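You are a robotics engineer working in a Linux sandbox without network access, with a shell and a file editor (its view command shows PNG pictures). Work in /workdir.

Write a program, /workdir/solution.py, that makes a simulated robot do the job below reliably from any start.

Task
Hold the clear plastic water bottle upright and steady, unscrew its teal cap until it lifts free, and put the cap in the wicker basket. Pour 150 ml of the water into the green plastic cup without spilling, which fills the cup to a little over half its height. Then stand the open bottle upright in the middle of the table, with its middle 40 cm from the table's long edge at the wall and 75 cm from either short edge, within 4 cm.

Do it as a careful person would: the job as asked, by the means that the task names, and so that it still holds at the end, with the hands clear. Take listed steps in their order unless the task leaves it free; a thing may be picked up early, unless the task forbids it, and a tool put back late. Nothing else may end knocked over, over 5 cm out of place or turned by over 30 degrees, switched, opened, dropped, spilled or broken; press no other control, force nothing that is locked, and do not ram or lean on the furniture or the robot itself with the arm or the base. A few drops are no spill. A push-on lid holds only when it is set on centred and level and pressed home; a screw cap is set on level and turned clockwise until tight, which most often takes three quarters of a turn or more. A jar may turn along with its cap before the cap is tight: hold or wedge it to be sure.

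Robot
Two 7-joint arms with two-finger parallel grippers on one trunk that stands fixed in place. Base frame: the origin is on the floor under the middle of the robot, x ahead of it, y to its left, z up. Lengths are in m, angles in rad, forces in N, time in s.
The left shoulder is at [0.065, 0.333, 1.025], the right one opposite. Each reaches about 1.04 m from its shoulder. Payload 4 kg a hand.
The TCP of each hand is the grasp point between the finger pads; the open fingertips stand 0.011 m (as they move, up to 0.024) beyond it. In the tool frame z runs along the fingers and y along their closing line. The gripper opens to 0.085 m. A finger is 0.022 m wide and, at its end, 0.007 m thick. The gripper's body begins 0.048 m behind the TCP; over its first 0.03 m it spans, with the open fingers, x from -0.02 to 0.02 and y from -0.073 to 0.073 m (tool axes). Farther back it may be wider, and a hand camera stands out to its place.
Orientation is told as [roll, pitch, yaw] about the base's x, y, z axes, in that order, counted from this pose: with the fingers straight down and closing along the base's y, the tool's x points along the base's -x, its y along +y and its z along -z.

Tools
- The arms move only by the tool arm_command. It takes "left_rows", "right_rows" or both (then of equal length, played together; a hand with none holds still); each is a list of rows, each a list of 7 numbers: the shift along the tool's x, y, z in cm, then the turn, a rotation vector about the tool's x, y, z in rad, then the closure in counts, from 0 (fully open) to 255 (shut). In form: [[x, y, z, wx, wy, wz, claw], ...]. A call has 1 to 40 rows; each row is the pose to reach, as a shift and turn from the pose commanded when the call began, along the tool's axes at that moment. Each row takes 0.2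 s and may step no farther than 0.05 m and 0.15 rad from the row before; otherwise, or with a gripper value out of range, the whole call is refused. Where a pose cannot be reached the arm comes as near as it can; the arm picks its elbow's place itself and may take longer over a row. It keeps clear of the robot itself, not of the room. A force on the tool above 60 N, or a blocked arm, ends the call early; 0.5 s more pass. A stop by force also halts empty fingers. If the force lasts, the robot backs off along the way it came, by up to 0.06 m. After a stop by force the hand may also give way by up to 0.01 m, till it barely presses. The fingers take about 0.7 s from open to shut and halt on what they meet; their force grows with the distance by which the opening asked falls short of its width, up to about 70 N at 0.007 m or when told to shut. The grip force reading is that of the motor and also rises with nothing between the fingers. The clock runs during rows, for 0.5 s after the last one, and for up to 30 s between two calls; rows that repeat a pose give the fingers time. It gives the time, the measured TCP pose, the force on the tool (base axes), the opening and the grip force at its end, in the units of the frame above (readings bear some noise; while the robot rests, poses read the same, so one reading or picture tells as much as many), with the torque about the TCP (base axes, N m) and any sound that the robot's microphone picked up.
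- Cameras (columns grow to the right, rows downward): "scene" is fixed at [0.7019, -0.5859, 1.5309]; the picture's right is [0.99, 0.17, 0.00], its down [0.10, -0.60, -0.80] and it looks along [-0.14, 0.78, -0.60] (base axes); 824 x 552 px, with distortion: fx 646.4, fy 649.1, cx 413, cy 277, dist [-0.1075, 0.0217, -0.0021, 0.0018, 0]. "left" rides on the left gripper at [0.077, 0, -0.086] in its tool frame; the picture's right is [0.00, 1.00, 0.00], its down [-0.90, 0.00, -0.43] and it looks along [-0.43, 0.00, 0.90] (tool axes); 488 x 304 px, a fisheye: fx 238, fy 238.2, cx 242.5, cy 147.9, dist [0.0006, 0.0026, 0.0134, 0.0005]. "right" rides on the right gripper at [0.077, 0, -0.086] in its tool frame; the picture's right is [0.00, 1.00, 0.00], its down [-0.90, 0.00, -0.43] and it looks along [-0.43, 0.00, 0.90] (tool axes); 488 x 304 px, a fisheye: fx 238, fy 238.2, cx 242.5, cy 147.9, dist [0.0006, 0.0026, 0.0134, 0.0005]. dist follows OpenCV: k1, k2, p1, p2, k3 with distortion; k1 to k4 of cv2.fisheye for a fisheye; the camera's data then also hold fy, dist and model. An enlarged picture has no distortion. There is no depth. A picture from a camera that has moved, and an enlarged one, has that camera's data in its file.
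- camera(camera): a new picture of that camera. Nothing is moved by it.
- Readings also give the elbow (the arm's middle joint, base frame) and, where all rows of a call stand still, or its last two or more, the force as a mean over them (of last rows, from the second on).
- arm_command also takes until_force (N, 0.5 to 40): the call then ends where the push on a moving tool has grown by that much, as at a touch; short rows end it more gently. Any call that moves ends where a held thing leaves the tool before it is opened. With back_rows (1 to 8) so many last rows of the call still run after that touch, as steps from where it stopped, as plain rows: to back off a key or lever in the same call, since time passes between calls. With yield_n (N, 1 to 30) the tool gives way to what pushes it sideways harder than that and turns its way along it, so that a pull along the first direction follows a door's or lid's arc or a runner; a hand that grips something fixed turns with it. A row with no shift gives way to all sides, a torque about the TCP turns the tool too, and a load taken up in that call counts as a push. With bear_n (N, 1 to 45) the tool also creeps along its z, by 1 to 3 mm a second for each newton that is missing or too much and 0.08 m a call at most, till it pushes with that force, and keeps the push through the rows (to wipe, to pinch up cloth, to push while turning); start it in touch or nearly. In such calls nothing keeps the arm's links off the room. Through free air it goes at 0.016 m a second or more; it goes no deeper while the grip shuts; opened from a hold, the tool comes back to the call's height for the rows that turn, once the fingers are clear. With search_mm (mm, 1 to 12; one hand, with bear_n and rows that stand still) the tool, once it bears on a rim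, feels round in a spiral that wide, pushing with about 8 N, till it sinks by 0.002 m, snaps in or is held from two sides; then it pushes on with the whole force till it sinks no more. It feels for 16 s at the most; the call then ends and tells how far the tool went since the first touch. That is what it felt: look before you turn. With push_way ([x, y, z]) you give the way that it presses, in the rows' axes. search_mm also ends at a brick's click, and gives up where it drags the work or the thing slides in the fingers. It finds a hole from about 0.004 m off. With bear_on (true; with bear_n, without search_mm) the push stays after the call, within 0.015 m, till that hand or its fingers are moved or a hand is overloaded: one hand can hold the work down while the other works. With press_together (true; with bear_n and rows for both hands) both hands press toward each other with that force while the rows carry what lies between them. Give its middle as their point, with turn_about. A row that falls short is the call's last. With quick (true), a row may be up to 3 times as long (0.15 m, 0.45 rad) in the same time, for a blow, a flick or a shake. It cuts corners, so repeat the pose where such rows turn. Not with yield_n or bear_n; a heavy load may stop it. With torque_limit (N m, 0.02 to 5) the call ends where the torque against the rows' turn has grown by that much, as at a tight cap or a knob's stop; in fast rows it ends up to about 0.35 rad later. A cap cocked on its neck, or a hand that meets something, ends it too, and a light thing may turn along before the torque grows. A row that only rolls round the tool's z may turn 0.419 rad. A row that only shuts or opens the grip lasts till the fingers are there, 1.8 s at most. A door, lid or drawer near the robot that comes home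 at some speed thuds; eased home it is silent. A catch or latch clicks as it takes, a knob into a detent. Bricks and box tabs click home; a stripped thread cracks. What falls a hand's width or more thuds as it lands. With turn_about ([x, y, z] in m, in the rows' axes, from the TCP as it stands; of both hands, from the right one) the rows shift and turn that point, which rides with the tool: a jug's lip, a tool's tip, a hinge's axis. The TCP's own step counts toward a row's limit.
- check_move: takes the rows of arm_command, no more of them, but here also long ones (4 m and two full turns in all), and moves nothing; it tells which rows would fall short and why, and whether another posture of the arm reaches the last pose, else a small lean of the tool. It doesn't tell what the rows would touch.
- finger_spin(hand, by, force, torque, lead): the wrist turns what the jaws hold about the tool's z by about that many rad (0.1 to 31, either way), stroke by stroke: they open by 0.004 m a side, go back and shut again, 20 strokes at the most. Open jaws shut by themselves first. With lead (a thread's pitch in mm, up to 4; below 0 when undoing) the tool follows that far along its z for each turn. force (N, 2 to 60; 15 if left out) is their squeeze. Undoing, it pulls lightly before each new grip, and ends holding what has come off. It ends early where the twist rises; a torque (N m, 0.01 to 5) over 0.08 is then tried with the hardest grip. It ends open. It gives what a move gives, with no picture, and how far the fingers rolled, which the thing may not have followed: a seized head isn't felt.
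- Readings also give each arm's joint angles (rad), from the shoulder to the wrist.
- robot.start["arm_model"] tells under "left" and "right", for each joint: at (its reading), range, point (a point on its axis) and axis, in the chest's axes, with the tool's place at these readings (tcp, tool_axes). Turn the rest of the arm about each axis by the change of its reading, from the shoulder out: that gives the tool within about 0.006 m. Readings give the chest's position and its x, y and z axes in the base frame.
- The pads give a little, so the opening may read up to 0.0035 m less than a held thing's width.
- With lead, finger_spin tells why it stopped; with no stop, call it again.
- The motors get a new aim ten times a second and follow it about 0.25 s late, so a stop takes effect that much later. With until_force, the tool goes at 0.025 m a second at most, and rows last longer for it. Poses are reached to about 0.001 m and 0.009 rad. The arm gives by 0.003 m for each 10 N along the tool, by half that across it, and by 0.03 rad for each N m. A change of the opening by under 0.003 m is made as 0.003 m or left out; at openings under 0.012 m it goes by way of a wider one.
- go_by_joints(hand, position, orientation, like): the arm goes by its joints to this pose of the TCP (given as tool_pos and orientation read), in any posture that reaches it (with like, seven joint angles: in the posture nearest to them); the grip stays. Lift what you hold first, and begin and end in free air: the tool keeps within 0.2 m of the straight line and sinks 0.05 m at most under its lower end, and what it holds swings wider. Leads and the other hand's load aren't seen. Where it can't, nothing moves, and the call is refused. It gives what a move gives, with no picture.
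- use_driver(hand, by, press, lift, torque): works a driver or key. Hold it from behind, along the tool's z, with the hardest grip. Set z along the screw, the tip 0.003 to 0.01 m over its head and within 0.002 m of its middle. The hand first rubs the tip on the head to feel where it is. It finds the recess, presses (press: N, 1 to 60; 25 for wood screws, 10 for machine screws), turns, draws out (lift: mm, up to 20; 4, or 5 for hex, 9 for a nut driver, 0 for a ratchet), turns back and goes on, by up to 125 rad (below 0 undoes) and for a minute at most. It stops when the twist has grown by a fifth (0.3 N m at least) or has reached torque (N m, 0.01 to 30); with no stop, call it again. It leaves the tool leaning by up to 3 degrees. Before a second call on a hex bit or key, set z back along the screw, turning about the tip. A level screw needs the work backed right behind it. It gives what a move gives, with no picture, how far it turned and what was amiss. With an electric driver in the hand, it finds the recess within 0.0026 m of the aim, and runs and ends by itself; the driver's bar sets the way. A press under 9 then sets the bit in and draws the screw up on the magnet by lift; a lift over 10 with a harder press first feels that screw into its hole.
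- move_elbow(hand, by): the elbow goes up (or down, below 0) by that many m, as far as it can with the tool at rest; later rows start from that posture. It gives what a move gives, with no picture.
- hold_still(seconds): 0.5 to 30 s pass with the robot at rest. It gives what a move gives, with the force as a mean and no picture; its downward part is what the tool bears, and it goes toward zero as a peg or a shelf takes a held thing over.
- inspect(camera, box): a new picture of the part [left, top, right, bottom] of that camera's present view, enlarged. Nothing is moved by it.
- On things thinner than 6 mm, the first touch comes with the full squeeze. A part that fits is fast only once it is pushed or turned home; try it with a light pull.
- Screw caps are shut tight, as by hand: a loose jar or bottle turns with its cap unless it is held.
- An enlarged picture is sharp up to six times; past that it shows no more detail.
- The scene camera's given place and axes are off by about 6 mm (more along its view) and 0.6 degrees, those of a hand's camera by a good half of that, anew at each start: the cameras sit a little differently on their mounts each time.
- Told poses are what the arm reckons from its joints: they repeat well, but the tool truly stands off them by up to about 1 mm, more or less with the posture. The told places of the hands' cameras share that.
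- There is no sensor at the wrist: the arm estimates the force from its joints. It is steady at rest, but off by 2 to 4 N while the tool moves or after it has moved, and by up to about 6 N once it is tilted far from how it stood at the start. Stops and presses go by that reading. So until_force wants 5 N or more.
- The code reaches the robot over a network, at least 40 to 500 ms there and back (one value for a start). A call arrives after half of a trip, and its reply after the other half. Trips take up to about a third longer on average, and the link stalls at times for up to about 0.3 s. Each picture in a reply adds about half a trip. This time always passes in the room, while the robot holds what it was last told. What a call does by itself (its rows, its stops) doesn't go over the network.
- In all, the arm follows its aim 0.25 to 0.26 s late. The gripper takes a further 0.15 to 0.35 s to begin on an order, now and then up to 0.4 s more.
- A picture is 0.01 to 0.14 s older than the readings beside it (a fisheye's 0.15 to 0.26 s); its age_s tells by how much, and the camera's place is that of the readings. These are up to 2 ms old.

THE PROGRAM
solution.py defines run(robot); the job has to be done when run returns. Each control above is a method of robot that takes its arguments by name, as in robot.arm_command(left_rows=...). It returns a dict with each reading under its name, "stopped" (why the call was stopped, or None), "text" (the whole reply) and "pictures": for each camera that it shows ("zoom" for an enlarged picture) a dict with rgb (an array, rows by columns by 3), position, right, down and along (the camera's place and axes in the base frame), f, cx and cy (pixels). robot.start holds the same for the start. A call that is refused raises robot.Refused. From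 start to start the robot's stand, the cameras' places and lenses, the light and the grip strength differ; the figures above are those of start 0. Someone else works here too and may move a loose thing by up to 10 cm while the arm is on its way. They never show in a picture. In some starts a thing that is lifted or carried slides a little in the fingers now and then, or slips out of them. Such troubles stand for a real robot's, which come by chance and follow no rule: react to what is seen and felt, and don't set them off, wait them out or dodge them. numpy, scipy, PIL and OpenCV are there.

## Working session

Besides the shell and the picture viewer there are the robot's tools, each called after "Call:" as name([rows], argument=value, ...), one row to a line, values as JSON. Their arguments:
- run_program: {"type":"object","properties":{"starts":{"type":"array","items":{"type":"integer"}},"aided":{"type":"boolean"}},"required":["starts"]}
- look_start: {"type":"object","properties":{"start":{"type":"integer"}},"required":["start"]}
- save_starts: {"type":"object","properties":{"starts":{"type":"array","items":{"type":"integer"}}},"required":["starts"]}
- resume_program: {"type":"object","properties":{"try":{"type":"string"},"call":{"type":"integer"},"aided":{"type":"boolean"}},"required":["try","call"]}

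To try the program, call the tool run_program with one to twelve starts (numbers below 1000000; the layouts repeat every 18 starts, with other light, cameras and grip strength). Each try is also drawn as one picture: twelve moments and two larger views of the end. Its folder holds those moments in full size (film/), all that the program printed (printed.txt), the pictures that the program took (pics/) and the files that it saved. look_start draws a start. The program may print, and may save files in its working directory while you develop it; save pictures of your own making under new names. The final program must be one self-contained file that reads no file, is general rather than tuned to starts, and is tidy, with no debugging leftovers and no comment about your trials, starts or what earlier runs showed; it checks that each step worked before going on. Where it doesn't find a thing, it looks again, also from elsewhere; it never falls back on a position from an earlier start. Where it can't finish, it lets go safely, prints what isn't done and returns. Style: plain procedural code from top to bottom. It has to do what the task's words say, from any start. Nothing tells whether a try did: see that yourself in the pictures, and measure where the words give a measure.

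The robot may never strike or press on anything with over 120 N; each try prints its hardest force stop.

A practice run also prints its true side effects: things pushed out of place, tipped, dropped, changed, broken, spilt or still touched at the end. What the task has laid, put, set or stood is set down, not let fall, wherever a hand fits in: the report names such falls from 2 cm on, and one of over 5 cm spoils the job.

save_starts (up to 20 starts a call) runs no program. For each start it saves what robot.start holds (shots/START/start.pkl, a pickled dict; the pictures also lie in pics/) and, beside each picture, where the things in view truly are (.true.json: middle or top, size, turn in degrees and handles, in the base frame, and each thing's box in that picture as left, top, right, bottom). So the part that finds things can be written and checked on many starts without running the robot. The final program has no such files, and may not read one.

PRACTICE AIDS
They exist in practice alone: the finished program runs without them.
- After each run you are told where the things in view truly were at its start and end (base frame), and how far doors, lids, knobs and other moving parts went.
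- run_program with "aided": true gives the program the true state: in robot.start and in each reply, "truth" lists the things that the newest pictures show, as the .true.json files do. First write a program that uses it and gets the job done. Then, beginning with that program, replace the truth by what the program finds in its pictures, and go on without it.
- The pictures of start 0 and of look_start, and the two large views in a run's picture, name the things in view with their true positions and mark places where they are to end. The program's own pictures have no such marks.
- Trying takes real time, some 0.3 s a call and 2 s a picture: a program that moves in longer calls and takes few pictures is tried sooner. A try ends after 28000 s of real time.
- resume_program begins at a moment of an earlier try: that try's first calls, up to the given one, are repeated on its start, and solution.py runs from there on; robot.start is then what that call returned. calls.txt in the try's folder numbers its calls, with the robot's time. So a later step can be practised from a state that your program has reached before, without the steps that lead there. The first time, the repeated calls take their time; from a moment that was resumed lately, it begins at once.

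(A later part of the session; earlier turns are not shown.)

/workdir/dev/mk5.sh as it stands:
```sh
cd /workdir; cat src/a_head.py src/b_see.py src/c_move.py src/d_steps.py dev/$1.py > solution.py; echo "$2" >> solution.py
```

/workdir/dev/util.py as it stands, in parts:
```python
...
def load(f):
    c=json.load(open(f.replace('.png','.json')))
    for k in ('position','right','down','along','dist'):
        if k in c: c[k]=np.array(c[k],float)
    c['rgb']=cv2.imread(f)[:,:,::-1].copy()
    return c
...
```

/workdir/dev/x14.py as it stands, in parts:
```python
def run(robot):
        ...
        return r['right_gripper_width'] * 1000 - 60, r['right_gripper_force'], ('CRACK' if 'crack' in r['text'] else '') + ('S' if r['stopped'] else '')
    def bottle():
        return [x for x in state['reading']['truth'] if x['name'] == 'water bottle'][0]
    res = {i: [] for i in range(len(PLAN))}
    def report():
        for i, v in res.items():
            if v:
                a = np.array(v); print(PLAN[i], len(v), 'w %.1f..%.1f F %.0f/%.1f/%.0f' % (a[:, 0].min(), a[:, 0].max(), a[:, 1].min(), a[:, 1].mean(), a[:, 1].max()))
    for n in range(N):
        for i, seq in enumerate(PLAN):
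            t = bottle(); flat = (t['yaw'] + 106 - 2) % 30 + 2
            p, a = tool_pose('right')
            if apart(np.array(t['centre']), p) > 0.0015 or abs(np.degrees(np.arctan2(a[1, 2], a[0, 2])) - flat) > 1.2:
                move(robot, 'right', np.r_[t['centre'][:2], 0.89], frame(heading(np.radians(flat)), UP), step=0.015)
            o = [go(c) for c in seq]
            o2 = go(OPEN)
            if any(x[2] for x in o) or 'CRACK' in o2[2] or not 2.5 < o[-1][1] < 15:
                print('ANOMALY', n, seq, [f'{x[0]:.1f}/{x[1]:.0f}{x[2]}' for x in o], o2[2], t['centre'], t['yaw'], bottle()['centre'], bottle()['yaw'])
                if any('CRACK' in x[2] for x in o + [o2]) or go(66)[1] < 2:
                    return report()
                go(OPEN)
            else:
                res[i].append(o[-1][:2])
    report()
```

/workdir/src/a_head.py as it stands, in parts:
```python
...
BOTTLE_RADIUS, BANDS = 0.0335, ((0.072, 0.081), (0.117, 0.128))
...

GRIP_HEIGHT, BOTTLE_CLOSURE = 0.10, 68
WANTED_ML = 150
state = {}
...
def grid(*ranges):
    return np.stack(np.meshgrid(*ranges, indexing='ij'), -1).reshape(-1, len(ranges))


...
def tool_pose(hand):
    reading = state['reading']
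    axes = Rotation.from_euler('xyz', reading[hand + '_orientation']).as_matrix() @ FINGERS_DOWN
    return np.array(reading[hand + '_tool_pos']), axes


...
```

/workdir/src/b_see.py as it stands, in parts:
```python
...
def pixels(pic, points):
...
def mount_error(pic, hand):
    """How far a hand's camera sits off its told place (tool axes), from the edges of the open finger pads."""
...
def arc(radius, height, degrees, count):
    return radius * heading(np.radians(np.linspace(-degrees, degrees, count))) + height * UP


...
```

Call:
run_program(starts=[2,12], aided=true)

```text
start 2: the program ran to its end; ended at 290 s after 200 calls; force stops 0; side effects: none; picture: runs/049_start2/film.png
truly, at the start (base frame, m): water bottle middle [0.67, 0.07, 0.906], turned -90.0 degrees; plastic cup middle [0.67, -0.13, 0.84], turned -90.0 degrees; wooden table top [0.85, 0.1, 0.79], turned -90.0 degrees; bottle cap middle [0.67, 0.07, 1.018], turned -90.0 degrees; wicker basket middle [0.65, 0.35, 0.845], turned 0.0 degrees
truly, at the end (base frame, m): water bottle middle [0.67, 0.07, 0.906], turned -90.0 degrees; plastic cup middle [0.67, -0.13, 0.84], turned -90.0 degrees; wooden table top [0.85, 0.1, 0.79], turned -90.0 degrees; bottle cap middle [0.67, 0.07, 1.018], turned -90.0 degrees; wicker basket middle [0.65, 0.35, 0.845], turned 0.0 degrees
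60 -0.1/0[1.3] -0.1/0[1.4] -0.1/0[1.4] -0.1/0[1.3] -0.1/0[1.6]
61 +0.2/0[1.6] +0.2/0[1.3] +0.2/0[1.4] +0.2/0[1.4] +0.2/0[1.5]
62 -0.0/0[1.4] -0.0/0[1.6] -0.0/0[1.5] -0.0/0[1.4] -0.0/0[1.4]
63 +0.3/0[1.4] +0.3/0[1.6] +0.3/0[1.3] +0.3/0[1.6] +0.3/0[1.4]
64 +0.6/0[1.3] +0.6/0[1.3] +0.6/0[1.4] +0.6/0[1.5] +0.6/0[1.6]
65 -0.3/0[1.4] -0.3/0[1.3] -0.3/0[1.6] -0.3/0[1.6] -0.3/0[1.6]
66 +0.0/0[1.4] +0.0/0[1.6] +0.0/0[1.3] +0.0/0[1.4] +0.0/0[1.4]
67 +0.3/0[1.5] +0.3/0[1.4] +0.3/0[1.4] +0.3/0[1.5] +0.3/0[1.6]
68 -0.5/0[1.4] -0.5/0[1.5] -0.5/0[1.6] -0.5/0[1.6] -0.5/0[1.5]
69 -0.2/0[1.4] -0.2/0[1.4] -0.2/0[1.3] -0.2/0[1.4] -0.2/0[1.4]
70 +0.1/0[1.5] +0.1/0[1.6] +0.1/0[1.4] +0.1/0[1.5] +0.1/0[1.4]
71 -0.4/0[1.6] -0.4/0[1.7] +0.5/0[1.4] +0.5/0[1.6] +0.5/0[1.5]
72 -0.1/0[1.4] -0.1/0[1.4] -0.1/0[1.3] -0.1/0[1.6] -0.1/0[1.4]
73 +0.2/0[1.4] +0.2/0[1.4] +0.2/0[1.3] +0.2/0[1.5] +0.2/0[1.6]
74 +0.6/0[1.6] +0.6/0[1.3] +0.6/0[1.6] +0.6/0[1.5] +0.6/0[1.3]
75 -0.1/0[1.4] -0.1/0[1.5] -0.1/0[1.5] -0.1/0[1.4] -0.1/0[1.5]
76 +0.2/0[1.4] +0.2/0[1.4] +0.2/0[1.5] +0.2/0[1.6] +0.2/0[1.4]
77 +0.6/0[1.5] +0.6/0[1.4] +0.6/0[1.6] +0.6/0[1.5] +0.6/0[1.6]
78 -0.3/0[1.4] -0.3/0[1.3] -0.3/0[1.4] -0.3/0[1.4] -0.3/0[1.3]
79 +0.0/0[1.4] +0.0/0[1.6] +0.0/0[1.3] +0.0/0[1.4] +0.0/0[1.4]

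start 12: the program ran to its end; ended at 353 s after 200 calls; force stops 0; side effects: none; picture: runs/049_start12/film.png
truly, at the start (base frame, m): water bottle middle [0.67, 0.07, 0.906], turned -90.0 degrees; plastic cup middle [0.67, -0.13, 0.84], turned -90.0 degrees; wooden table top [0.85, 0.1, 0.79], turned -90.0 degrees; bottle cap middle [0.67, 0.07, 1.018], turned -90.0 degrees; wicker basket middle [0.65, 0.35, 0.845], turned 0.0 degrees
truly, at the end (base frame, m): water bottle middle [0.67, 0.07, 0.906], turned -90.0 degrees; plastic cup middle [0.67, -0.13, 0.84], turned -90.0 degrees; wooden table top [0.85, 0.1, 0.79], turned -90.0 degrees; bottle cap middle [0.67, 0.07, 1.018], turned -90.0 degrees; wicker basket middle [0.65, 0.35, 0.845], turned 0.0 degrees
60 -0.1/0[1.8] -0.1/0[1.6] -0.1/0[1.9] -0.1/0[1.7] -0.1/0[1.7]
61 +0.2/0[1.7] +0.2/0[1.7] +0.2/0[1.7] +0.2/0[1.7] +0.2/0[1.6]
62 -0.5/0[1.7] -0.5/0[1.7] -0.5/0[1.7] -0.5/0[1.8] -0.5/0[1.6]
63 -0.2/0[2.0] -0.2/0[1.7] -0.2/0[1.7] -0.2/0[1.9] -0.2/0[1.9]
64 +0.1/0[1.8] +0.1/0[1.7] +0.1/0[1.6] +0.1/0[1.7] +0.1/0[1.8]
65 +0.5/0[1.7] +0.5/0[1.7] +0.5/0[1.9] +0.5/0[1.8] +0.5/0[1.8]
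66 -0.3/0[1.9] -0.3/0[1.6] -0.3/0[1.9] -0.3/0[1.6] -0.3/0[1.7]
67 +0.0/0[1.9] +0.0/0[1.6] +0.0/0[1.7] +0.0/0[1.6] +0.0/0[1.9]
68 +0.4/0[1.7] +0.4/0[1.7] +0.4/0[1.7] +0.4/0[1.8] +0.4/0[1.8]
69 -0.1/0[1.9] -0.1/0[1.7] -0.1/0[1.8] -0.1/0[1.7] -0.1/0[1.8]
70 +0.2/0[1.8] +0.2/0[1.9] +0.2/0[1.7] +0.2/0[1.7] +0.2/0[1.7]
71 +0.6/0[1.7] +0.6/0[1.9] +0.6/0[1.7] +0.6/0[1.7] -0.2/0[2.0]
72 +0.1/0[1.7] +0.1/0[1.7] +0.1/0[1.9] +0.1/0[1.7] +0.1/0[1.9]
73 +0.4/0[1.8] +0.4/0[1.7] +0.4/0[1.9] +0.4/0[1.7] +0.4/0[1.7]
74 -0.0/0[1.9] -0.0/0[1.9] -0.0/0[1.7] -0.6/0[1.7] -0.6/0[1.6]
75 -0.3/0[1.7] -0.3/0[1.9] -0.3/0[1.9] -0.3/0[1.8] -0.3/0[1.9]
76 +0.0/0[1.9] +0.0/0[1.7] +0.0/0[1.9] +0.0/0[1.9] +0.0/0[1.9]
77 -0.4/0[1.6] -0.4/0[1.9] -0.4/0[1.9] -0.4/0[1.7] -0.4/0[1.7]
78 -0.1/0[1.9] -0.1/0[1.7] -0.1/0[1.7] -0.1/0[1.7] -0.1/0[1.6]
79 +0.2/0[1.7] +0.2/0[1.6] +0.2/0[1.9] +0.0/0[1.8] +0.0/0[1.7]
```

```bash
cd /workdir; python3 - <<'EOF'
s=open('dev/x14.py').read()
s=s.replace("""    for n in range(N):
        for i, seq in enumerate(PLAN):
""","""    for i, seq in enumerate(PLAN):
        for n in range(N):
""")
s=s.replace("""                a = np.array(v); print(PLAN[i], len(v), 'w %.1f..%.1f F %.0f/%.1f/%.0f' % (a[:, 0].min(), a[:, 0].max(), a[:, 1].min(), a[:, 1].mean(), a[:, 1].max()))""",
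"""                print(PLAN[i], ' '.join(f'{w:.1f}/{f:.0f}' for w, f in v))""")
s=s.replace("not 2.5 < o[-1][1] < 15","not 1 < o[-1][1] < 15")
open('dev/x14.py','w').write(s)
EOF
sh dev/mk5.sh x14 "N=8; OPEN=0; PLAN=[[68],[64],[69],[65],[70],[66],[71],[72]]"
```

```text
(no output)
```

Call:
run_program(starts=[15,12,18,2,1,3], aided=true)

```text
start 15: the program ran to its end; ended at 109 s after 60 calls; force stops 0; side effects: none; picture: runs/050_start15/film.png
truly, at the start (base frame, m): water bottle middle [0.62, 0.07, 0.906], turned -90.0 degrees; plastic cup middle [0.62, -0.13, 0.84], turned -90.0 degrees; wooden table top [0.8, 0.1, 0.79], turned -90.0 degrees; bottle cap middle [0.62, 0.07, 1.018], turned -90.0 degrees; wicker basket middle [0.6, 0.35, 0.845], turned 0.0 degrees
truly, at the end (base frame, m): water bottle middle [0.624, 0.071, 0.906], turned -87.0 degrees; plastic cup middle [0.62, -0.13, 0.84], turned -90.0 degrees; wooden table top [0.8, 0.1, 0.79], turned -90.0 degrees; bottle cap middle [0.624, 0.071, 1.018], turned -87.0 degrees; wicker basket middle [0.6, 0.35, 0.845], turned 0.0 degrees; lotion bottle middle [1.059, 0.007, 0.884], turned -88.0 degrees; powder bottle middle [1.061, 0.126, 0.863], turned -87.0 degrees; bottle cap middle [1.061, 0.126, 0.94], turned -87.0 degrees; bottle cap middle [1.059, 0.007, 0.975], turned -88.0 degrees
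ANOMALY 1 [65] ['4.0/0S']  [0.623, 0.071, 0.906] -88.0 [0.624, 0.071, 0.906] -87.0
[68] 3.6/7 3.6/6 3.6/6 3.6/6 3.6/6 3.6/6 3.6/6 3.6/7
[64] 3.2/8 3.2/9 3.2/8 3.6/8 3.2/7 3.2/8 3.2/8 3.2/8
[69] 3.6/7 3.6/6 3.6/6 3.6/7 3.6/6 3.6/7 3.6/7 3.6/7
[65] 4.0/4

start 12: the program ran to its end; ended at 90 s after 44 calls; force stops 0; side effects: water bottle broken; picture: runs/050_start12/film.png
truly, at the start (base frame, m): water bottle middle [0.67, 0.07, 0.906], turned -90.0 degrees; plastic cup middle [0.67, -0.13, 0.84], turned -90.0 degrees; wooden table top [0.85, 0.1, 0.79], turned -90.0 degrees; bottle cap middle [0.67, 0.07, 1.018], turned -90.0 degrees; wicker basket middle [0.65, 0.35, 0.845], turned 0.0 degrees
truly, at the end (base frame, m): water bottle middle [0.677, 0.067, 0.906], turned -90.0 degrees; plastic cup middle [0.67, -0.13, 0.84], turned -90.0 degrees; wooden table top [0.85, 0.1, 0.79], turned -90.0 degrees; bottle cap middle [0.677, 0.067, 1.018], turned -90.0 degrees; wicker basket middle [0.65, 0.35, 0.845], turned 0.0 degrees; lotion bottle middle [1.109, 0.007, 0.884], turned -88.0 degrees; powder bottle middle [1.111, 0.126, 0.863], turned -87.0 degrees; bottle cap middle [1.111, 0.126, 0.94], turned -87.0 degrees; bottle cap middle [1.109, 0.007, 0.975], turned -88.0 degrees; lotion bottle middle [1.085, 0.252, 0.877], turned -90.0 degrees
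ANOMALY 1 [69] ['3.2/0CRACKS']  [0.675, 0.067, 0.906] -90.0 [0.677, 0.067, 0.906] -90.0
[68] 3.7/8 3.7/7 3.7/7 3.7/7 3.7/7 3.7/7 3.7/6 3.7/7
[64] 3.2/8 3.2/8 4.5/2 3.2/8 3.7/8 3.7/9 3.2/8 3.2/9
[69] 3.2/7

start 18: the program ran to its end; ended at 81 s after 42 calls; force stops 0; side effects: water bottle broken; picture: runs/050_start18/film.png
truly, at the start (base frame, m): water bottle middle [0.67, 0.12, 0.906], turned -90.0 degrees; plastic cup middle [0.67, -0.08, 0.84], turned -90.0 degrees; wooden table top [0.85, 0.15, 0.79], turned -90.0 degrees; bottle cap middle [0.67, 0.12, 1.018], turned -90.0 degrees
truly, at the end (base frame, m): water bottle middle [0.673, 0.12, 0.906], turned -89.0 degrees; plastic cup middle [0.67, -0.08, 0.84], turned -90.0 degrees; wooden table top [0.85, 0.15, 0.79], turned -90.0 degrees; bottle cap middle [0.673, 0.12, 1.018], turned -89.0 degrees; wicker basket middle [0.65, 0.4, 0.845], turned 0.0 degrees; lotion bottle middle [1.109, 0.057, 0.884], turned -88.0 degrees; powder bottle middle [1.111, 0.176, 0.863], turned -87.0 degrees; bottle cap middle [1.111, 0.176, 0.94], turned -87.0 degrees; bottle cap middle [1.109, 0.057, 0.975], turned -88.0 degrees
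ANOMALY 1 [69] ['2.0/0CRACKS']  [0.673, 0.12, 0.906] -89.0 [0.673, 0.12, 0.906] -89.0
[68] 3.2/7 3.2/8 3.2/8 3.2/7 3.2/8 3.2/7 3.2/7 3.2/8
[64] 3.2/9 4.4/3 3.2/9 4.4/3 2.8/9 4.4/3 3.2/8 4.4/3
[69] 2.4/12

start 2: the program ran to its end; ended at 70 s after 41 calls; force stops 0; side effects: water bottle broken; picture: runs/050_start2/film.png
truly, at the start (base frame, m): water bottle middle [0.67, 0.07, 0.906], turned -90.0 degrees; plastic cup middle [0.67, -0.13, 0.84], turned -90.0 degrees; wooden table top [0.85, 0.1, 0.79], turned -90.0 degrees; bottle cap middle [0.67, 0.07, 1.018], turned -90.0 degrees; wicker basket middle [0.65, 0.35, 0.845], turned 0.0 degrees
truly, at the end (base frame, m): water bottle middle [0.673, 0.073, 0.906], turned -87.0 degrees; plastic cup middle [0.67, -0.13, 0.84], turned -90.0 degrees; wooden table top [0.85, 0.1, 0.79], turned -90.0 degrees; bottle cap middle [0.673, 0.073, 1.018], turned -87.0 degrees; wicker basket middle [0.65, 0.35, 0.845], turned 0.0 degrees; lotion bottle middle [1.109, 0.007, 0.884], turned -88.0 degrees; powder bottle middle [1.111, 0.126, 0.863], turned -87.0 degrees; bottle cap middle [1.111, 0.126, 0.94], turned -87.0 degrees; lotion bottle middle [1.085, 0.252, 0.877], turned -90.0 degrees
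ANOMALY 0 [69] ['2.3/0CRACKS']  [0.672, 0.073, 0.906] -87.0 [0.673, 0.073, 0.906] -87.0
[68] 3.2/8 3.2/7 3.2/8 3.2/8 3.2/8 3.2/8 3.2/8 3.2/7
[64] 3.2/8 4.5/2 3.2/8 4.5/3 3.2/9 4.5/3 3.2/8 4.5/3

start 1: the program ran to its end; ended at 130 s after 75 calls; force stops 0; side effects: water bottle is still touched; picture: runs/050_start1/film.png
truly, at the start (base frame, m): water bottle middle [0.62, 0.07, 0.906], turned -90.0 degrees; plastic cup middle [0.62, -0.13, 0.84], turned -90.0 degrees; wooden table top [0.8, 0.1, 0.79], turned -90.0 degrees; bottle cap middle [0.62, 0.07, 1.018], turned -90.0 degrees; wicker basket middle [0.6, 0.35, 0.845], turned 0.0 degrees
truly, at the end (base frame, m): water bottle middle [0.626, 0.071, 0.906], turned -88.0 degrees; plastic cup middle [0.62, -0.13, 0.84], turned -90.0 degrees; wooden table top [0.8, 0.1, 0.79], turned -90.0 degrees; bottle cap middle [0.626, 0.071, 1.018], turned -88.0 degrees; wicker basket middle [0.6, 0.35, 0.845], turned 0.0 degrees; lotion bottle middle [1.059, 0.007, 0.884], turned -88.0 degrees; powder bottle middle [1.061, 0.126, 0.863], turned -87.0 degrees; bottle cap middle [1.061, 0.126, 0.94], turned -87.0 degrees; bottle cap middle [1.059, 0.007, 0.975], turned -88.0 degrees; lotion bottle middle [1.035, 0.252, 0.877], turned -90.0 degrees
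ANOMALY 5 [64] ['13.3/0S']  [0.622, 0.07, 0.906] -89.0 [0.622, 0.07, 0.906] -89.0
ANOMALY 7 [65] ['3.3/0S']  [0.625, 0.07, 0.906] -88.0 [0.626, 0.071, 0.906] -88.0
[68] 3.6/7 3.6/6 3.6/6 3.6/6 3.6/6 3.6/7 3.6/6 3.6/7
[64] 3.3/7 4.8/2 3.3/7 3.3/8 3.3/8 4.4/3 4.8/2
[69] 3.6/7 3.6/6 3.6/7 3.6/7 3.6/7 3.6/7 3.6/7 3.6/6
[65] 4.0/4 3.3/8 4.0/4 3.3/8 4.0/5 3.3/8 4.0/4

start 3: the program ran to its end; ended at 81 s after 42 calls; force stops 0; side effects: water bottle broken; picture: runs/050_start3/film.png
truly, at the start (base frame, m): water bottle middle [0.67, 0.12, 0.906], turned -90.0 degrees; plastic cup middle [0.67, -0.08, 0.84], turned -90.0 degrees; wooden table top [0.85, 0.15, 0.79], turned -90.0 degrees; bottle cap middle [0.67, 0.12, 1.018], turned -90.0 degrees
truly, at the end (base frame, m): water bottle middle [0.673, 0.121, 0.906], turned -88.0 degrees; plastic cup middle [0.67, -0.08, 0.84], turned -90.0 degrees; wooden table top [0.85, 0.15, 0.79], turned -90.0 degrees; bottle cap middle [0.673, 0.121, 1.018], turned -88.0 degrees; wicker basket middle [0.65, 0.4, 0.845], turned 0.0 degrees; lotion bottle middle [1.109, 0.057, 0.884], turned -88.0 degrees; powder bottle middle [1.111, 0.176, 0.863], turned -87.0 degrees; bottle cap middle [1.111, 0.176, 0.94], turned -87.0 degrees
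ANOMALY 1 [69] ['2.8/0CRACKS']  [0.673, 0.121, 0.906] -88.0 [0.673, 0.121, 0.906] -88.0
[68] 3.6/7 3.6/6 3.6/7 3.6/7 3.6/7 3.6/6 3.6/7 3.6/6
[64] 3.2/8 3.6/8 3.6/7 3.2/8 3.2/7 3.2/7 4.4/2 3.2/8
[69] 3.6/7
```

```bash
cd /workdir; cat dev/x5.py; cat runs/03[0-3]_start12/printed.txt | cut -c1-700 | head -40
```

```text
def run(robot):
    T = {t['name']: t for t in robot.start['truth']}
    b = np.array(T['water bottle']['centre']); b[2] = 0.79
    state.update(claw={'left': 0, 'right': 0}, mount={}, table=np.array([0.85, 0.1, 0.79]), reading=robot.start)
    along = heading(0.3); axes = frame(along, UP)
    change_posture(robot, 'right', [0.49, 0.0, 0.79 + 0.37], frame(heading(0.2), UP), like=[0.6, 0.4, -0.4, 2.4, -0.6, -1.4, 0.3])
    move(robot, 'right', b - 0.09 * along + 0.3 * UP, axes)
    move(robot, 'right', b - 0.09 * along + 0.2 * UP, axes)
    move(robot, 'right', b + 0.185 * UP, axes, step=0.015)
    def fmt():
        r = state['reading']
        p, R = tool_pose('right')
        return f"z{1000 * (p[2] - 0.79):.0f} p{np.degrees(np.arcsin(R[2, 2])):.1f} {r['right_gripper_width'] * 1000 - 60:.1f}/{r['right_gripper_force']:.0f}/F{r['right_ft_force'][2]:.0f}" + ('CRACK' if 'crack' in r['text'] else '') + ('S' if r['stopped'] else '') + ' |'
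    def rel(dz, n):
        state['reading'] = robot.arm_command(right_rows=[[100 * dz * (i + 1) / n, 0, 0, 0, 0, 0, state['claw']['right']] for i in range(n)])
        if state['reading']['stopped'] and i == 0: print(state['reading']['stopped'])
        return fmt()
    for i in range(N):
        grip(robot, 'right', C); o = [fmt()]
        for k in range(3):
            dz = 0.79 + 0.12 - tool_pose('right')[0][2]
            if dz > -0.004: break
            o.append(rel(dz, int(np.ceil(abs(dz) / STEP))))
        wait(robot, 1); o.append(fmt())
        o.append(rel(0.00015 * reading('right', 'ft_force')[2], 1))
        t = [x for x in state['reading']['truth'] if x['name'] == 'water bottle']
        print(' '.join(o), t and (t[0]['centre'], t[0]['tilt'], t[0]['yaw']))
        if 'CRACK' in ''.join(o): break
        grip(robot, 'right', 0); wait(robot, 0.5)
        move(robot, 'right', b + 0.185 * UP, axes, step=0.03, within=0.1)
        move(robot, 'right', b + 0.185 * UP, axes, step=0.03, within=0.1)
steps 1.6/4>1.6/10 0.8/0CRACKS>0.8/0(CRACK)
-0.9/0/F-1 -0.9/0/F-1 -0.3/3/F7 the right hand cannot reach [0.67 0.07 0.94] 1.3/15/F23 0.8/14/F15 0.8/14/F19 0.8/15/F19 ([0.669, 0.07, 0.906], 0, -88.0)
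Traceback (most recent call last):
  File "solution.py", line 880, in run
    move(robot, 'right', b + 0.2 * UP, axes, step=0.03)
    ~~~~^^^^^^^^^^^^^^^^^^^^^^^^^^^^^^^^^^^^^^^^^^^^^^^
  File "solution.py", line 356, in move
    raise Stuck(f'the {hand} hand cannot reach {np.round(position, 2)}')
<run_path>.Stuck: the right hand cannot reach [0.67 0.07 0.99]
ramp1 1.6/14>1.6/14 1.3/4S>0.8/4 0.8/5>0.8/5 0.5/6>0.5/6 0.5/6>0.5/6 0.5/6>0.5/6 0.5/6>-0.1/6 0.8/4>0.8/4 0.5/6>0.5/6 0.5/6>0.5/7
z185 p0.0 0.5/0/F-1 | z140 p2.0 2.1/16/F19 | z121 p2.3 2.1/16/F19 | z121 p2.1 1.6/16/F20 | z121 p2.0 1.6/16/F17 | ([0.67, 0.069, 0.906], 0, -88.0)
z185 p0.0 0.5/0/F-2 | z164 p1.9 0.8/22/F2S | z135 p3.3 1.6/14/F17 | z121 p3.4 1.6/15/F16 | z121 p3.4 1.6/15/F17 | z121 p3.4 1.6/15/F14 | ([0.671, 0.072, 0.907], 0, -88.0)
z184 p0.1 0.5/0/F-2 | z164 p1.5 3.7/34/F2S | z164 p2.2 0.8/21/F1S | z134 p3.9 1.6/16/F16 | z134 p4.0 1.6/16/F16 | z134 p3.8 1.6/16/F13 | ([0.674, 0.073, 0.906], 0, -88.0)
z185 p-0.1 0.5/0/F-3 | z164 p1.5 4.5/37/F2S | z164 p1.7 4.0/34/F2S | z164 p2.1 4.0/32/F3S | z164 p2.2 4.5/36/F3 | z164 p2.2 4.5/37/F3 | ([0.679, 0.075, 0.907], 0, -88.0)
z185 p-0.4 0.5/0/F-2 | z164 p2.0 4.5/39/F2S | z164 p2.6 4.0/34/F3S | z164 p3.3 4.5/38/F3S | z164 p3.4 4.5/40/F3 | z164 p3.4 4.5/39/F2 | ([0.686, 0.079, 0.907], 1, -88.0)
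z185 p0.0 -0.1/0/F-1 | z163 p3.5 4.8/39/F1S | z137 p6.4 1.3/13/F17 | z121 p6.0 1.3/15/F19 | z121 p6.0 1.6/15/F18 | z121 p5.8 1.6/14/F15 | ([0.69, 0.079, 0.906], 0, -88.0)
```

```bash
cd /workdir; cat dev/gs.py; for d in runs/019_start* runs/016_start* runs/041_start*; do echo -n "$d: "; grep -B1 -E " arm r n=2 .* c=(78|68) " $d/log.txt | grep " c=0 " | sed -E 's/.*inR=(\[[^]]*\]).*/\1/' | tr '\n' ' '; grep mount_error $d/log.txt | sed -E 's/.*-> //; s/cpu.*//' | tr '\n' ' '; echo; done
```

```text
import sys,re,os,numpy as np
for d in sys.argv[1:]:
    f=d+'/log.txt' if os.path.exists(d+'/log.txt') else d+'/printed.txt'
    G={}
    for l in open(f):
        m=re.match(r'\s+#(\d+) ([\d.]+) (\w+) (\w) n=(\d+) p=\[(.*?)\] c=(\d+) w=([\d.]+) g=([\d.]+)',l)
        if m and int(m[7])>50 and int(m[7]) not in (100,110):
            k=(m[4],int(m[7]))
            if not G or list(G)[-1][:2]!=k and k not in [x[:2] for x in list(G)[-2:]] or (m[4]=='r' and last!=k[1]): G[k+(m[1],)]=[]
            [v for kk,v in G.items() if kk[:2]==k][-1].append((float(m[8]),float(m[9])))
        if m and m[4]=='r': last=int(m[7])
    print(d[5:],' '.join(f"{k[0]}{k[1]}:{np.median([x[0] for x in v])*1000:.1f}/{np.median([x[1] for x in v]):.1f}" for k,v in G.items()))
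runs/019_start10: [18.  1.  3.] [18.  1.  3.] [-0.0078 -0.0008  0.0011]  [-0.0002 -0.0006  0.0022]  
runs/019_start11: [15.  2.  1.] [15.  1. -1.] [ 0.0032  0.001  -0.002 ]  [ 0.0022 -0.0016  0.0006]  
runs/019_start12: [14.  4.  1.] [0.0002 0.     0.0025]  [-0.002  -0.0034  0.0031]  
runs/019_start13: [15. -1.  1.] [15. -1. -1.] [-0.0022  0.0026  0.002 ]  [0.001  0.0004 0.0014]  
runs/019_start14: [17. -2.  2.] [17. -4.  2.] [0.0022 0.0012 0.0036]  [-0.0026  0.0006  0.009 ]  
runs/019_start15: [18. -1.  4.] [17. -0.  3.] [-0.006  -0.0012  0.005 ]  [-0.004   0.0008  0.0076]  
runs/019_start16: [17. -3.  2.] [18. -3.  2.] [-0.0034 -0.0008  0.007 ]  [ 0.0024  0.0044 -0.0003]  
runs/019_start17: [16.  0.  1.] [15. -0.  2.] [-0.0064 -0.0022  0.005 ]  [-0.001   0.0002 -0.0034]  
runs/019_start18: [16. -0.  1.] [16. -2. -1.] [-0.0014  0.0018  0.0123]  [ 0.004   0.0022 -0.0011]  
runs/019_start7: [16.  2.  1.] [17.  2.  2.] [ 0.0018 -0.003  -0.0022]  [-0.0012 -0.0028 -0.0034]  
runs/019_start8: [15. -2.  1.] [15. -2.  1.] [-0.0026 -0.      0.0011]  [-0.001   0.0016  0.0045]  
runs/019_start9: [15.  1.  0.] [15. -0.  0.] [-0.0014  0.0038  0.0017]  [-0.0014 -0.005   0.0022]  
runs/016_start1: 
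runs/016_start2: 
runs/016_start3: 
runs/016_start4: 
runs/016_start5: 
runs/016_start6: 
runs/041_start13: 
runs/041_start2: 
runs/041_start4: grep: runs/016_start1/log.txt: No such file or directory
grep: runs/016_start1/log.txt: No such file or directory
grep: runs/016_start2/log.txt: No such file or directory
grep: runs/016_start2/log.txt: No such file or directory
grep: runs/016_start3/log.txt: No such file or directory
grep: runs/016_start3/log.txt: No such file or directory
grep: runs/016_start4/log.txt: No such file or directory
grep: runs/016_start4/log.txt: No such file or directory
grep: runs/016_start5/log.txt: No such file or directory
grep: runs/016_start5/log.txt: No such file or directory
grep: runs/016_start6/log.txt: No such file or directory
grep: runs/016_start6/log.txt: No such file or directory
grep: runs/041_start13/log.txt: No such file or directory
grep: runs/041_start13/log.txt: No such file or directory
grep: runs/041_start2/log.txt: No such file or directory
grep: runs/041_start2/log.txt: No such file or directory
grep: runs/041_start4/log.txt: No such file or directory
grep: runs/041_start4/log.txt: No such file or directory
```

```bash
cd /workdir; sed -i 's/BOTTLE_CLOSURE = 0.10, 68/BOTTLE_CLOSURE = 0.10, 68/' src/a_head.py; cat dev/util.py | head -60; cat dev/tr.py | head -50; grep -n "fit_label\|c=78" runs/019_start12/log.txt | head -8 | cut -c1-330; grep -n "fit_label" runs/019_start14/log.txt | cut -c1-200
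```

```text
import json, numpy as np, cv2
from lib0 import project
def load(f):
    c=json.load(open(f.replace('.png','.json')))
    for k in ('position','right','down','along','dist'):
        if k in c: c[k]=np.array(c[k],float)
    c['rgb']=cv2.imread(f)[:,:,::-1].copy()
    return c
def ring(C,r,n=90,axis=(0,0,1)):
    a=np.array(axis,float); u=np.cross(a,[1,0,0.01]); u/=np.linalg.norm(u); v=np.cross(a,u)
    t=np.linspace(0,2*np.pi,n)[:,None]
    return np.array(C)+r*(np.cos(t)*u+np.sin(t)*v)
def ray(c,uv):
    uv=np.atleast_2d(np.array(uv,float))
    K=np.array([[c['f'],0,c['cx']],[0,c.get('fy',c['f']),c['cy']],[0,0,1]])
    if c.get('model')=='fisheye': x=cv2.fisheye.undistortPoints(uv[None],K,c['dist'])[0]
    else: x=cv2.undistortPoints(uv[:,None],K,c.get('dist',np.zeros(5)))[:,0]
    d=x[:,:1]*c['right']+x[:,1:]*c['down']+c['along']
    return d/np.linalg.norm(d,axis=1,keepdims=True)
def rectify(c,O,u,v,ru,rv,res):
    a=np.arange(ru[0],ru[1],res); b=np.arange(rv[1],rv[0],-res)
    A,B=np.meshgrid(a,b); P=O+A[...,None]*u+B[...,None]*v
    m=project(c,P.reshape(-1,3)).reshape(*A.shape,2).astype(np.float32)
    return cv2.remap(c['rgb'],m[...,0],m[...,1],cv2.INTER_CUBIC)
import sys,glob,pickle,numpy as np
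src=''.join(open('/workdir/src/'+f).read() for f in ('a_head.py','b_see.py','c_move.py','d_steps.py')); exec(src)
for d in sys.argv[1:]:
    out=[]
    for f in sorted(glob.glob(d+'/d_*water_in_cup.pkl'))[::2]:
        D=pickle.load(open(f,'rb')); state.clear(); state.update(D['state']); state['reading']=D['reading']
        pic,rim=D['args']
        r,s=fit_ring(pic); rr,fit=fit_rim(pic,rim)
        out.append(f"{(r-state['ring'])[0]*1000:.0f},{(r-state['ring'])[2]*1000:.0f}/{s:.2f}|{apart(rr,rim)*1000:.1f},{(rr-rim)[2]*1000:.0f}/{fit:.2f}|{water_in_cup(pic,rr):.0f}")
    print(d,' '.join(out))
17:  #9 fit_label -> (array([0.6662, 0.0741, 0.7938]), np.float32(0.061762203)) cpu=0.04
20:  #11 fit_label -> (array([0.6679, 0.0742, 0.7915]), np.float32(0.10140399)) cpu=0.06
23:  #14 fit_label -> (array([0.6681, 0.0737, 0.7918]), np.float32(0.08672003)) cpu=0.07
25:  #16 38.4 arm r n=2 p=[0.6678, 0.0737, 0.8911] c=78 w=0.0597 g=0.0 F=[1.65, -1.31, -0.04] Mz=-0.16 q=[0.8, 1.1, -0.0, 1.8, -0.5, -1.4, 0.1] B=[0.672, 0.074, 0.906] tilt=0 yaw=-89.0 inR=[15.  1.  4.] cap=[0.672, 0.074, 1.018] ['heard: crack'] stopped in row 2 (right hand): the held thing left the tool; the commanded 
17:  #9 fit_label -> (array([0.6664, 0.0678, 0.7909]), np.float32(0.06113574)) cpu=0.04
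20:  #11 fit_label -> (array([0.6684, 0.0673, 0.7889]), np.float32(0.08994169)) cpu=0.05
23:  #14 fit_label -> (array([0.6691, 0.0667, 0.7896]), np.float32(0.07916118)) cpu=0.05
33:  #21 fit_label -> (array([0.603 , 0.1104, 0.7895]), np.float32(0.07506034)) cpu=0.06
```

```bash
cd /workdir; cat > dev/tc.py <<'EOF'
import sys,glob,pickle,numpy as np
src=''.join(open('/workdir/src/'+f).read() for f in ('a_head.py','b_see.py','c_move.py','d_steps.py')); exec(src)
ims=[]
for f in sys.argv[2:]:
    D=pickle.load(open(f,'rb')); state.clear(); state.update(D['state']); state['reading']=D['reading']
    pic,_=D['args']; foot=D['out'][0]
    true=np.r_[D['truth']['water bottle']['centre'][:2],0.79]
    im=cv2.resize(pic['rgb'][:,:,::-1].copy(),None,fx=2,fy=2,interpolation=cv2.INTER_CUBIC)
    for ft,col in ((foot,(0,0,255)),(true,(0,255,255))):
        for h in (0.072,0.128):
            for u,v in pixels(pic,ft+arc(BOTTLE_RADIUS,h,180,60)): cv2.circle(im,(int(2*u+.5),int(2*v+.5)),1,col,-1)
    tcp,axes=tool_pose('right')
    for s in (1,-1):
        for u,v in pixels(pic,tcp+grid([-0.011,0.011],[s*0.0425],np.linspace(-0.026,0.011,10))@axes.T): cv2.circle(im,(int(2*u+.5),int(2*v+.5)),1,(0,255,0),-1)
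    ims.append(im[:, 130:-130])
cv2.imwrite(sys.argv[1],np.concatenate(ims,1))
EOF
python3 dev/tc.py /tmp/a.png runs/019_start12/d_014_fit_label.pkl runs/019_start14/d_021_fit_label.pkl
```

```text
(no output)
```

View /tmp/a.png

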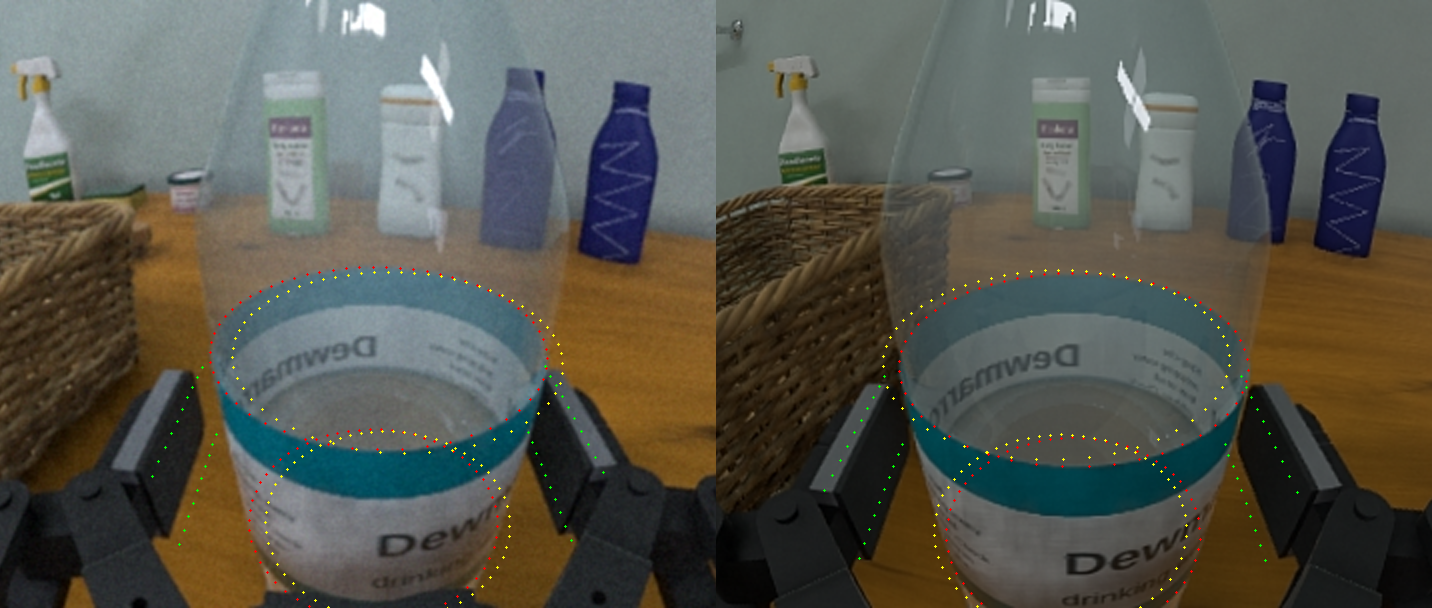

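```bash
cd /workdir; cat > dev/tm.py <<'EOF'
import sys,glob,pickle,numpy as np
src=''.join(open('/workdir/src/'+f).read() for f in ('a_head.py','b_see.py','c_move.py','d_steps.py')); exec(src)
ims=[]
for f in sys.argv[2:]:
    D=pickle.load(open(f,'rb')); state.clear(); state.update(D['state']); state['reading']=D['reading']
    pic,hand=D['args']; err=mount_error(pic,hand); print(f,hand,err,D['reading'][hand+'_gripper_width'])
    im=cv2.resize((255*(pic['rgb'][:,:,::-1]/255.)**0.6).astype(np.uint8),None,fx=3,fy=3,interpolation=cv2.INTER_CUBIC)
    tcp,axes=tool_pose(hand)
    for s in (1,-1):
        for u,v in pixels(pic,tcp-axes@err+grid([-0.011,0.011],[s*0.0425],np.linspace(-0.026,0.011,10))@axes.T): cv2.circle(im,(int(3*u+1.5),int(3*v+1.5)),1,(0,255,0),-1)
    ims.append(im[500:, 200:-200])
cv2.imwrite(sys.argv[1],np.concatenate(ims,0))
EOF
ls runs/019_start12/*mount*; python3 dev/tm.py /tmp/a.png runs/019_start12/d_002_mount_error.pkl runs/019_start14/d_002_mount_error.pkl; sed -n 1,26p runs/019_start12/log.txt | cut -c1-200
```

```text
runs/019_start12/d_001_mount_error.pkl
runs/019_start12/d_002_mount_error.pkl
runs/019_start12/d_002_mount_error.pkl right [-0.002   -0.0034   0.00308] 0.0853
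runs/019_start14/d_002_mount_error.pkl right [-0.0026   0.0006   0.00896] 0.0851
>> survey
  #1 mount_error -> [0.0002 0.     0.0025] cpu=0.13
  #2 mount_error -> [-0.002  -0.0034  0.0031] cpu=0.10
  #3 12.3 go_ l n=0 p=[0.4191, 0.1997, 1.3265] c=0 w=0.0853 g=0.1 F=[0.9, 1.4, 1.2] Mz=-0.1 q=[0.4, -0.3, -0.3, 1.6, 0.5, 1.1, -0.7] B=[0.67, 0.07, 0.906] tilt=0 yaw=-90.0 inR=[-250.  258.  229.] cap=
  #4 find_table -> [0.8482 0.1123 0.7958] cpu=0.01
  #4 find_cap -> [0.6669 0.0768 0.7958] cpu=0.12
  #4 find_bottle -> [0.6669 0.0768 0.7958] cpu=0.30
  #4 find_cup -> [ 0.6707 -0.1202  0.7958] cpu=0.15
  #4 find_basket -> [0.6482 0.3523 0.7958 0.    ] cpu=0.20
  #5 23.0 go_ r n=0 p=[0.4898, 0.0002, 1.1655] c=0 w=0.0853 g=0.1 F=[1.3, -0.8, -1.1] Mz=-0.12 q=[0.9, 0.3, -0.3, 2.2, -1.0, -1.3, 0.5] B=[0.67, 0.07, 0.906] tilt=0 yaw=-90.0 inR=[-260.  -34.  190.] c
>> take_bottle
  #6 24.3 arm r n=2 p=[0.4899, 0.0001, 1.1654] c=0 w=0.0853 g=0.0 F=[1.24, -0.86, -1.02] Mz=-0.12 q=[0.9, 0.3, -0.3, 2.2, -1.0, -1.3, 0.5] B=[0.67, 0.07, 0.906] tilt=0 yaw=-90.0 inR=[-259.  -33.  190.
>> approach_bottle
  #7 26.0 arm r n=4 p=[0.5517, 0.0454, 1.1163] c=0 w=0.0853 g=0.1 F=[1.3, -2.0, -1.3] Mz=0.1 q=[0.8, 0.5, -0.2, 2.1, -0.8, -1.3, 0.4] B=[0.67, 0.07, 0.906] tilt=0 yaw=-90.0 inR=[-211.    7.  120.] cap
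  #8 28.0 arm r n=6 p=[0.5498, 0.0463, 0.9658] c=0 w=0.0853 g=0.1 F=[1.5, -1.3, -1.9] Mz=0.08 q=[0.9, 0.9, -0.2, 2.2, -0.7, -1.6, 0.1] B=[0.67, 0.07, 0.906] tilt=0 yaw=-90.0 inR=[-60.   9. 122.] cap=[
  #9 find_bottle -> [0.6669 0.0718 0.7958] cpu=0.02
  #9 fit_label -> (array([0.6662, 0.0741, 0.7938]), np.float32(0.061762203)) cpu=0.04
  #10 30.3 arm r n=4 p=[0.5983, 0.0557, 0.8927] c=0 w=0.0853 g=0.0 F=[0.9, -1.0, -1.1] Mz=-0.08 q=[0.8, 1.1, -0.1, 2.0, -0.6, -1.6, 0.1] B=[0.67, 0.07, 0.906] tilt=0 yaw=-90.0 inR=[14.  5. 73.] cap=[0
  #11 find_bottle -> [0.6662 0.0741 0.7938] cpu=0.03
  #11 fit_label -> (array([0.6679, 0.0742, 0.7915]), np.float32(0.10140399)) cpu=0.06
  #12 32.2 arm r n=2 p=[0.61, 0.0588, 0.8923] c=0 w=0.0853 g=0.1 F=[0.7, -2.6, -1.9] Mz=0.22 q=[0.8, 1.1, -0.1, 2.0, -0.6, -1.6, 0.1] B=[0.67, 0.07, 0.906] tilt=0 yaw=-90.0 inR=[14.  5. 61.] cap=[0.67
  #13 34.3 arm r n=6 p=[0.6679, 0.0736, 0.8919] c=0 w=0.0853 g=0.1 F=[2.1, -1.7, -1.2] Mz=0.15 q=[0.8, 1.1, -0.1, 1.8, -0.5, -1.4, 0.1] B=[0.67, 0.07, 0.906] tilt=0 yaw=-90.0 inR=[14.  4.  1.] cap=[0.
  #14 fit_label -> (array([0.6681, 0.0737, 0.7918]), np.float32(0.08672003)) cpu=0.07
  #15 36.0 arm r n=1 p=[0.6675, 0.0739, 0.8921] c=0 w=0.0853 g=0.1 F=[2.1, -0.8, -0.9] Mz=0.08 q=[0.8, 1.1, -0.0, 1.8, -0.5, -1.4, 0.1] B=[0.67, 0.07, 0.906] tilt=0 yaw=-90.0 inR=[14.  4.  1.] cap=[0.
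  #16 38.4 arm r n=2 p=[0.6678, 0.0737, 0.8911] c=78 w=0.0597 g=0.0 F=[1.65, -1.31, -0.04] Mz=-0.16 q=[0.8, 1.1, -0.0, 1.8, -0.5, -1.4, 0.1] B=[0.672, 0.074, 0.906] tilt=0 yaw=-89.0 inR=[15.  1.  4.] 
```

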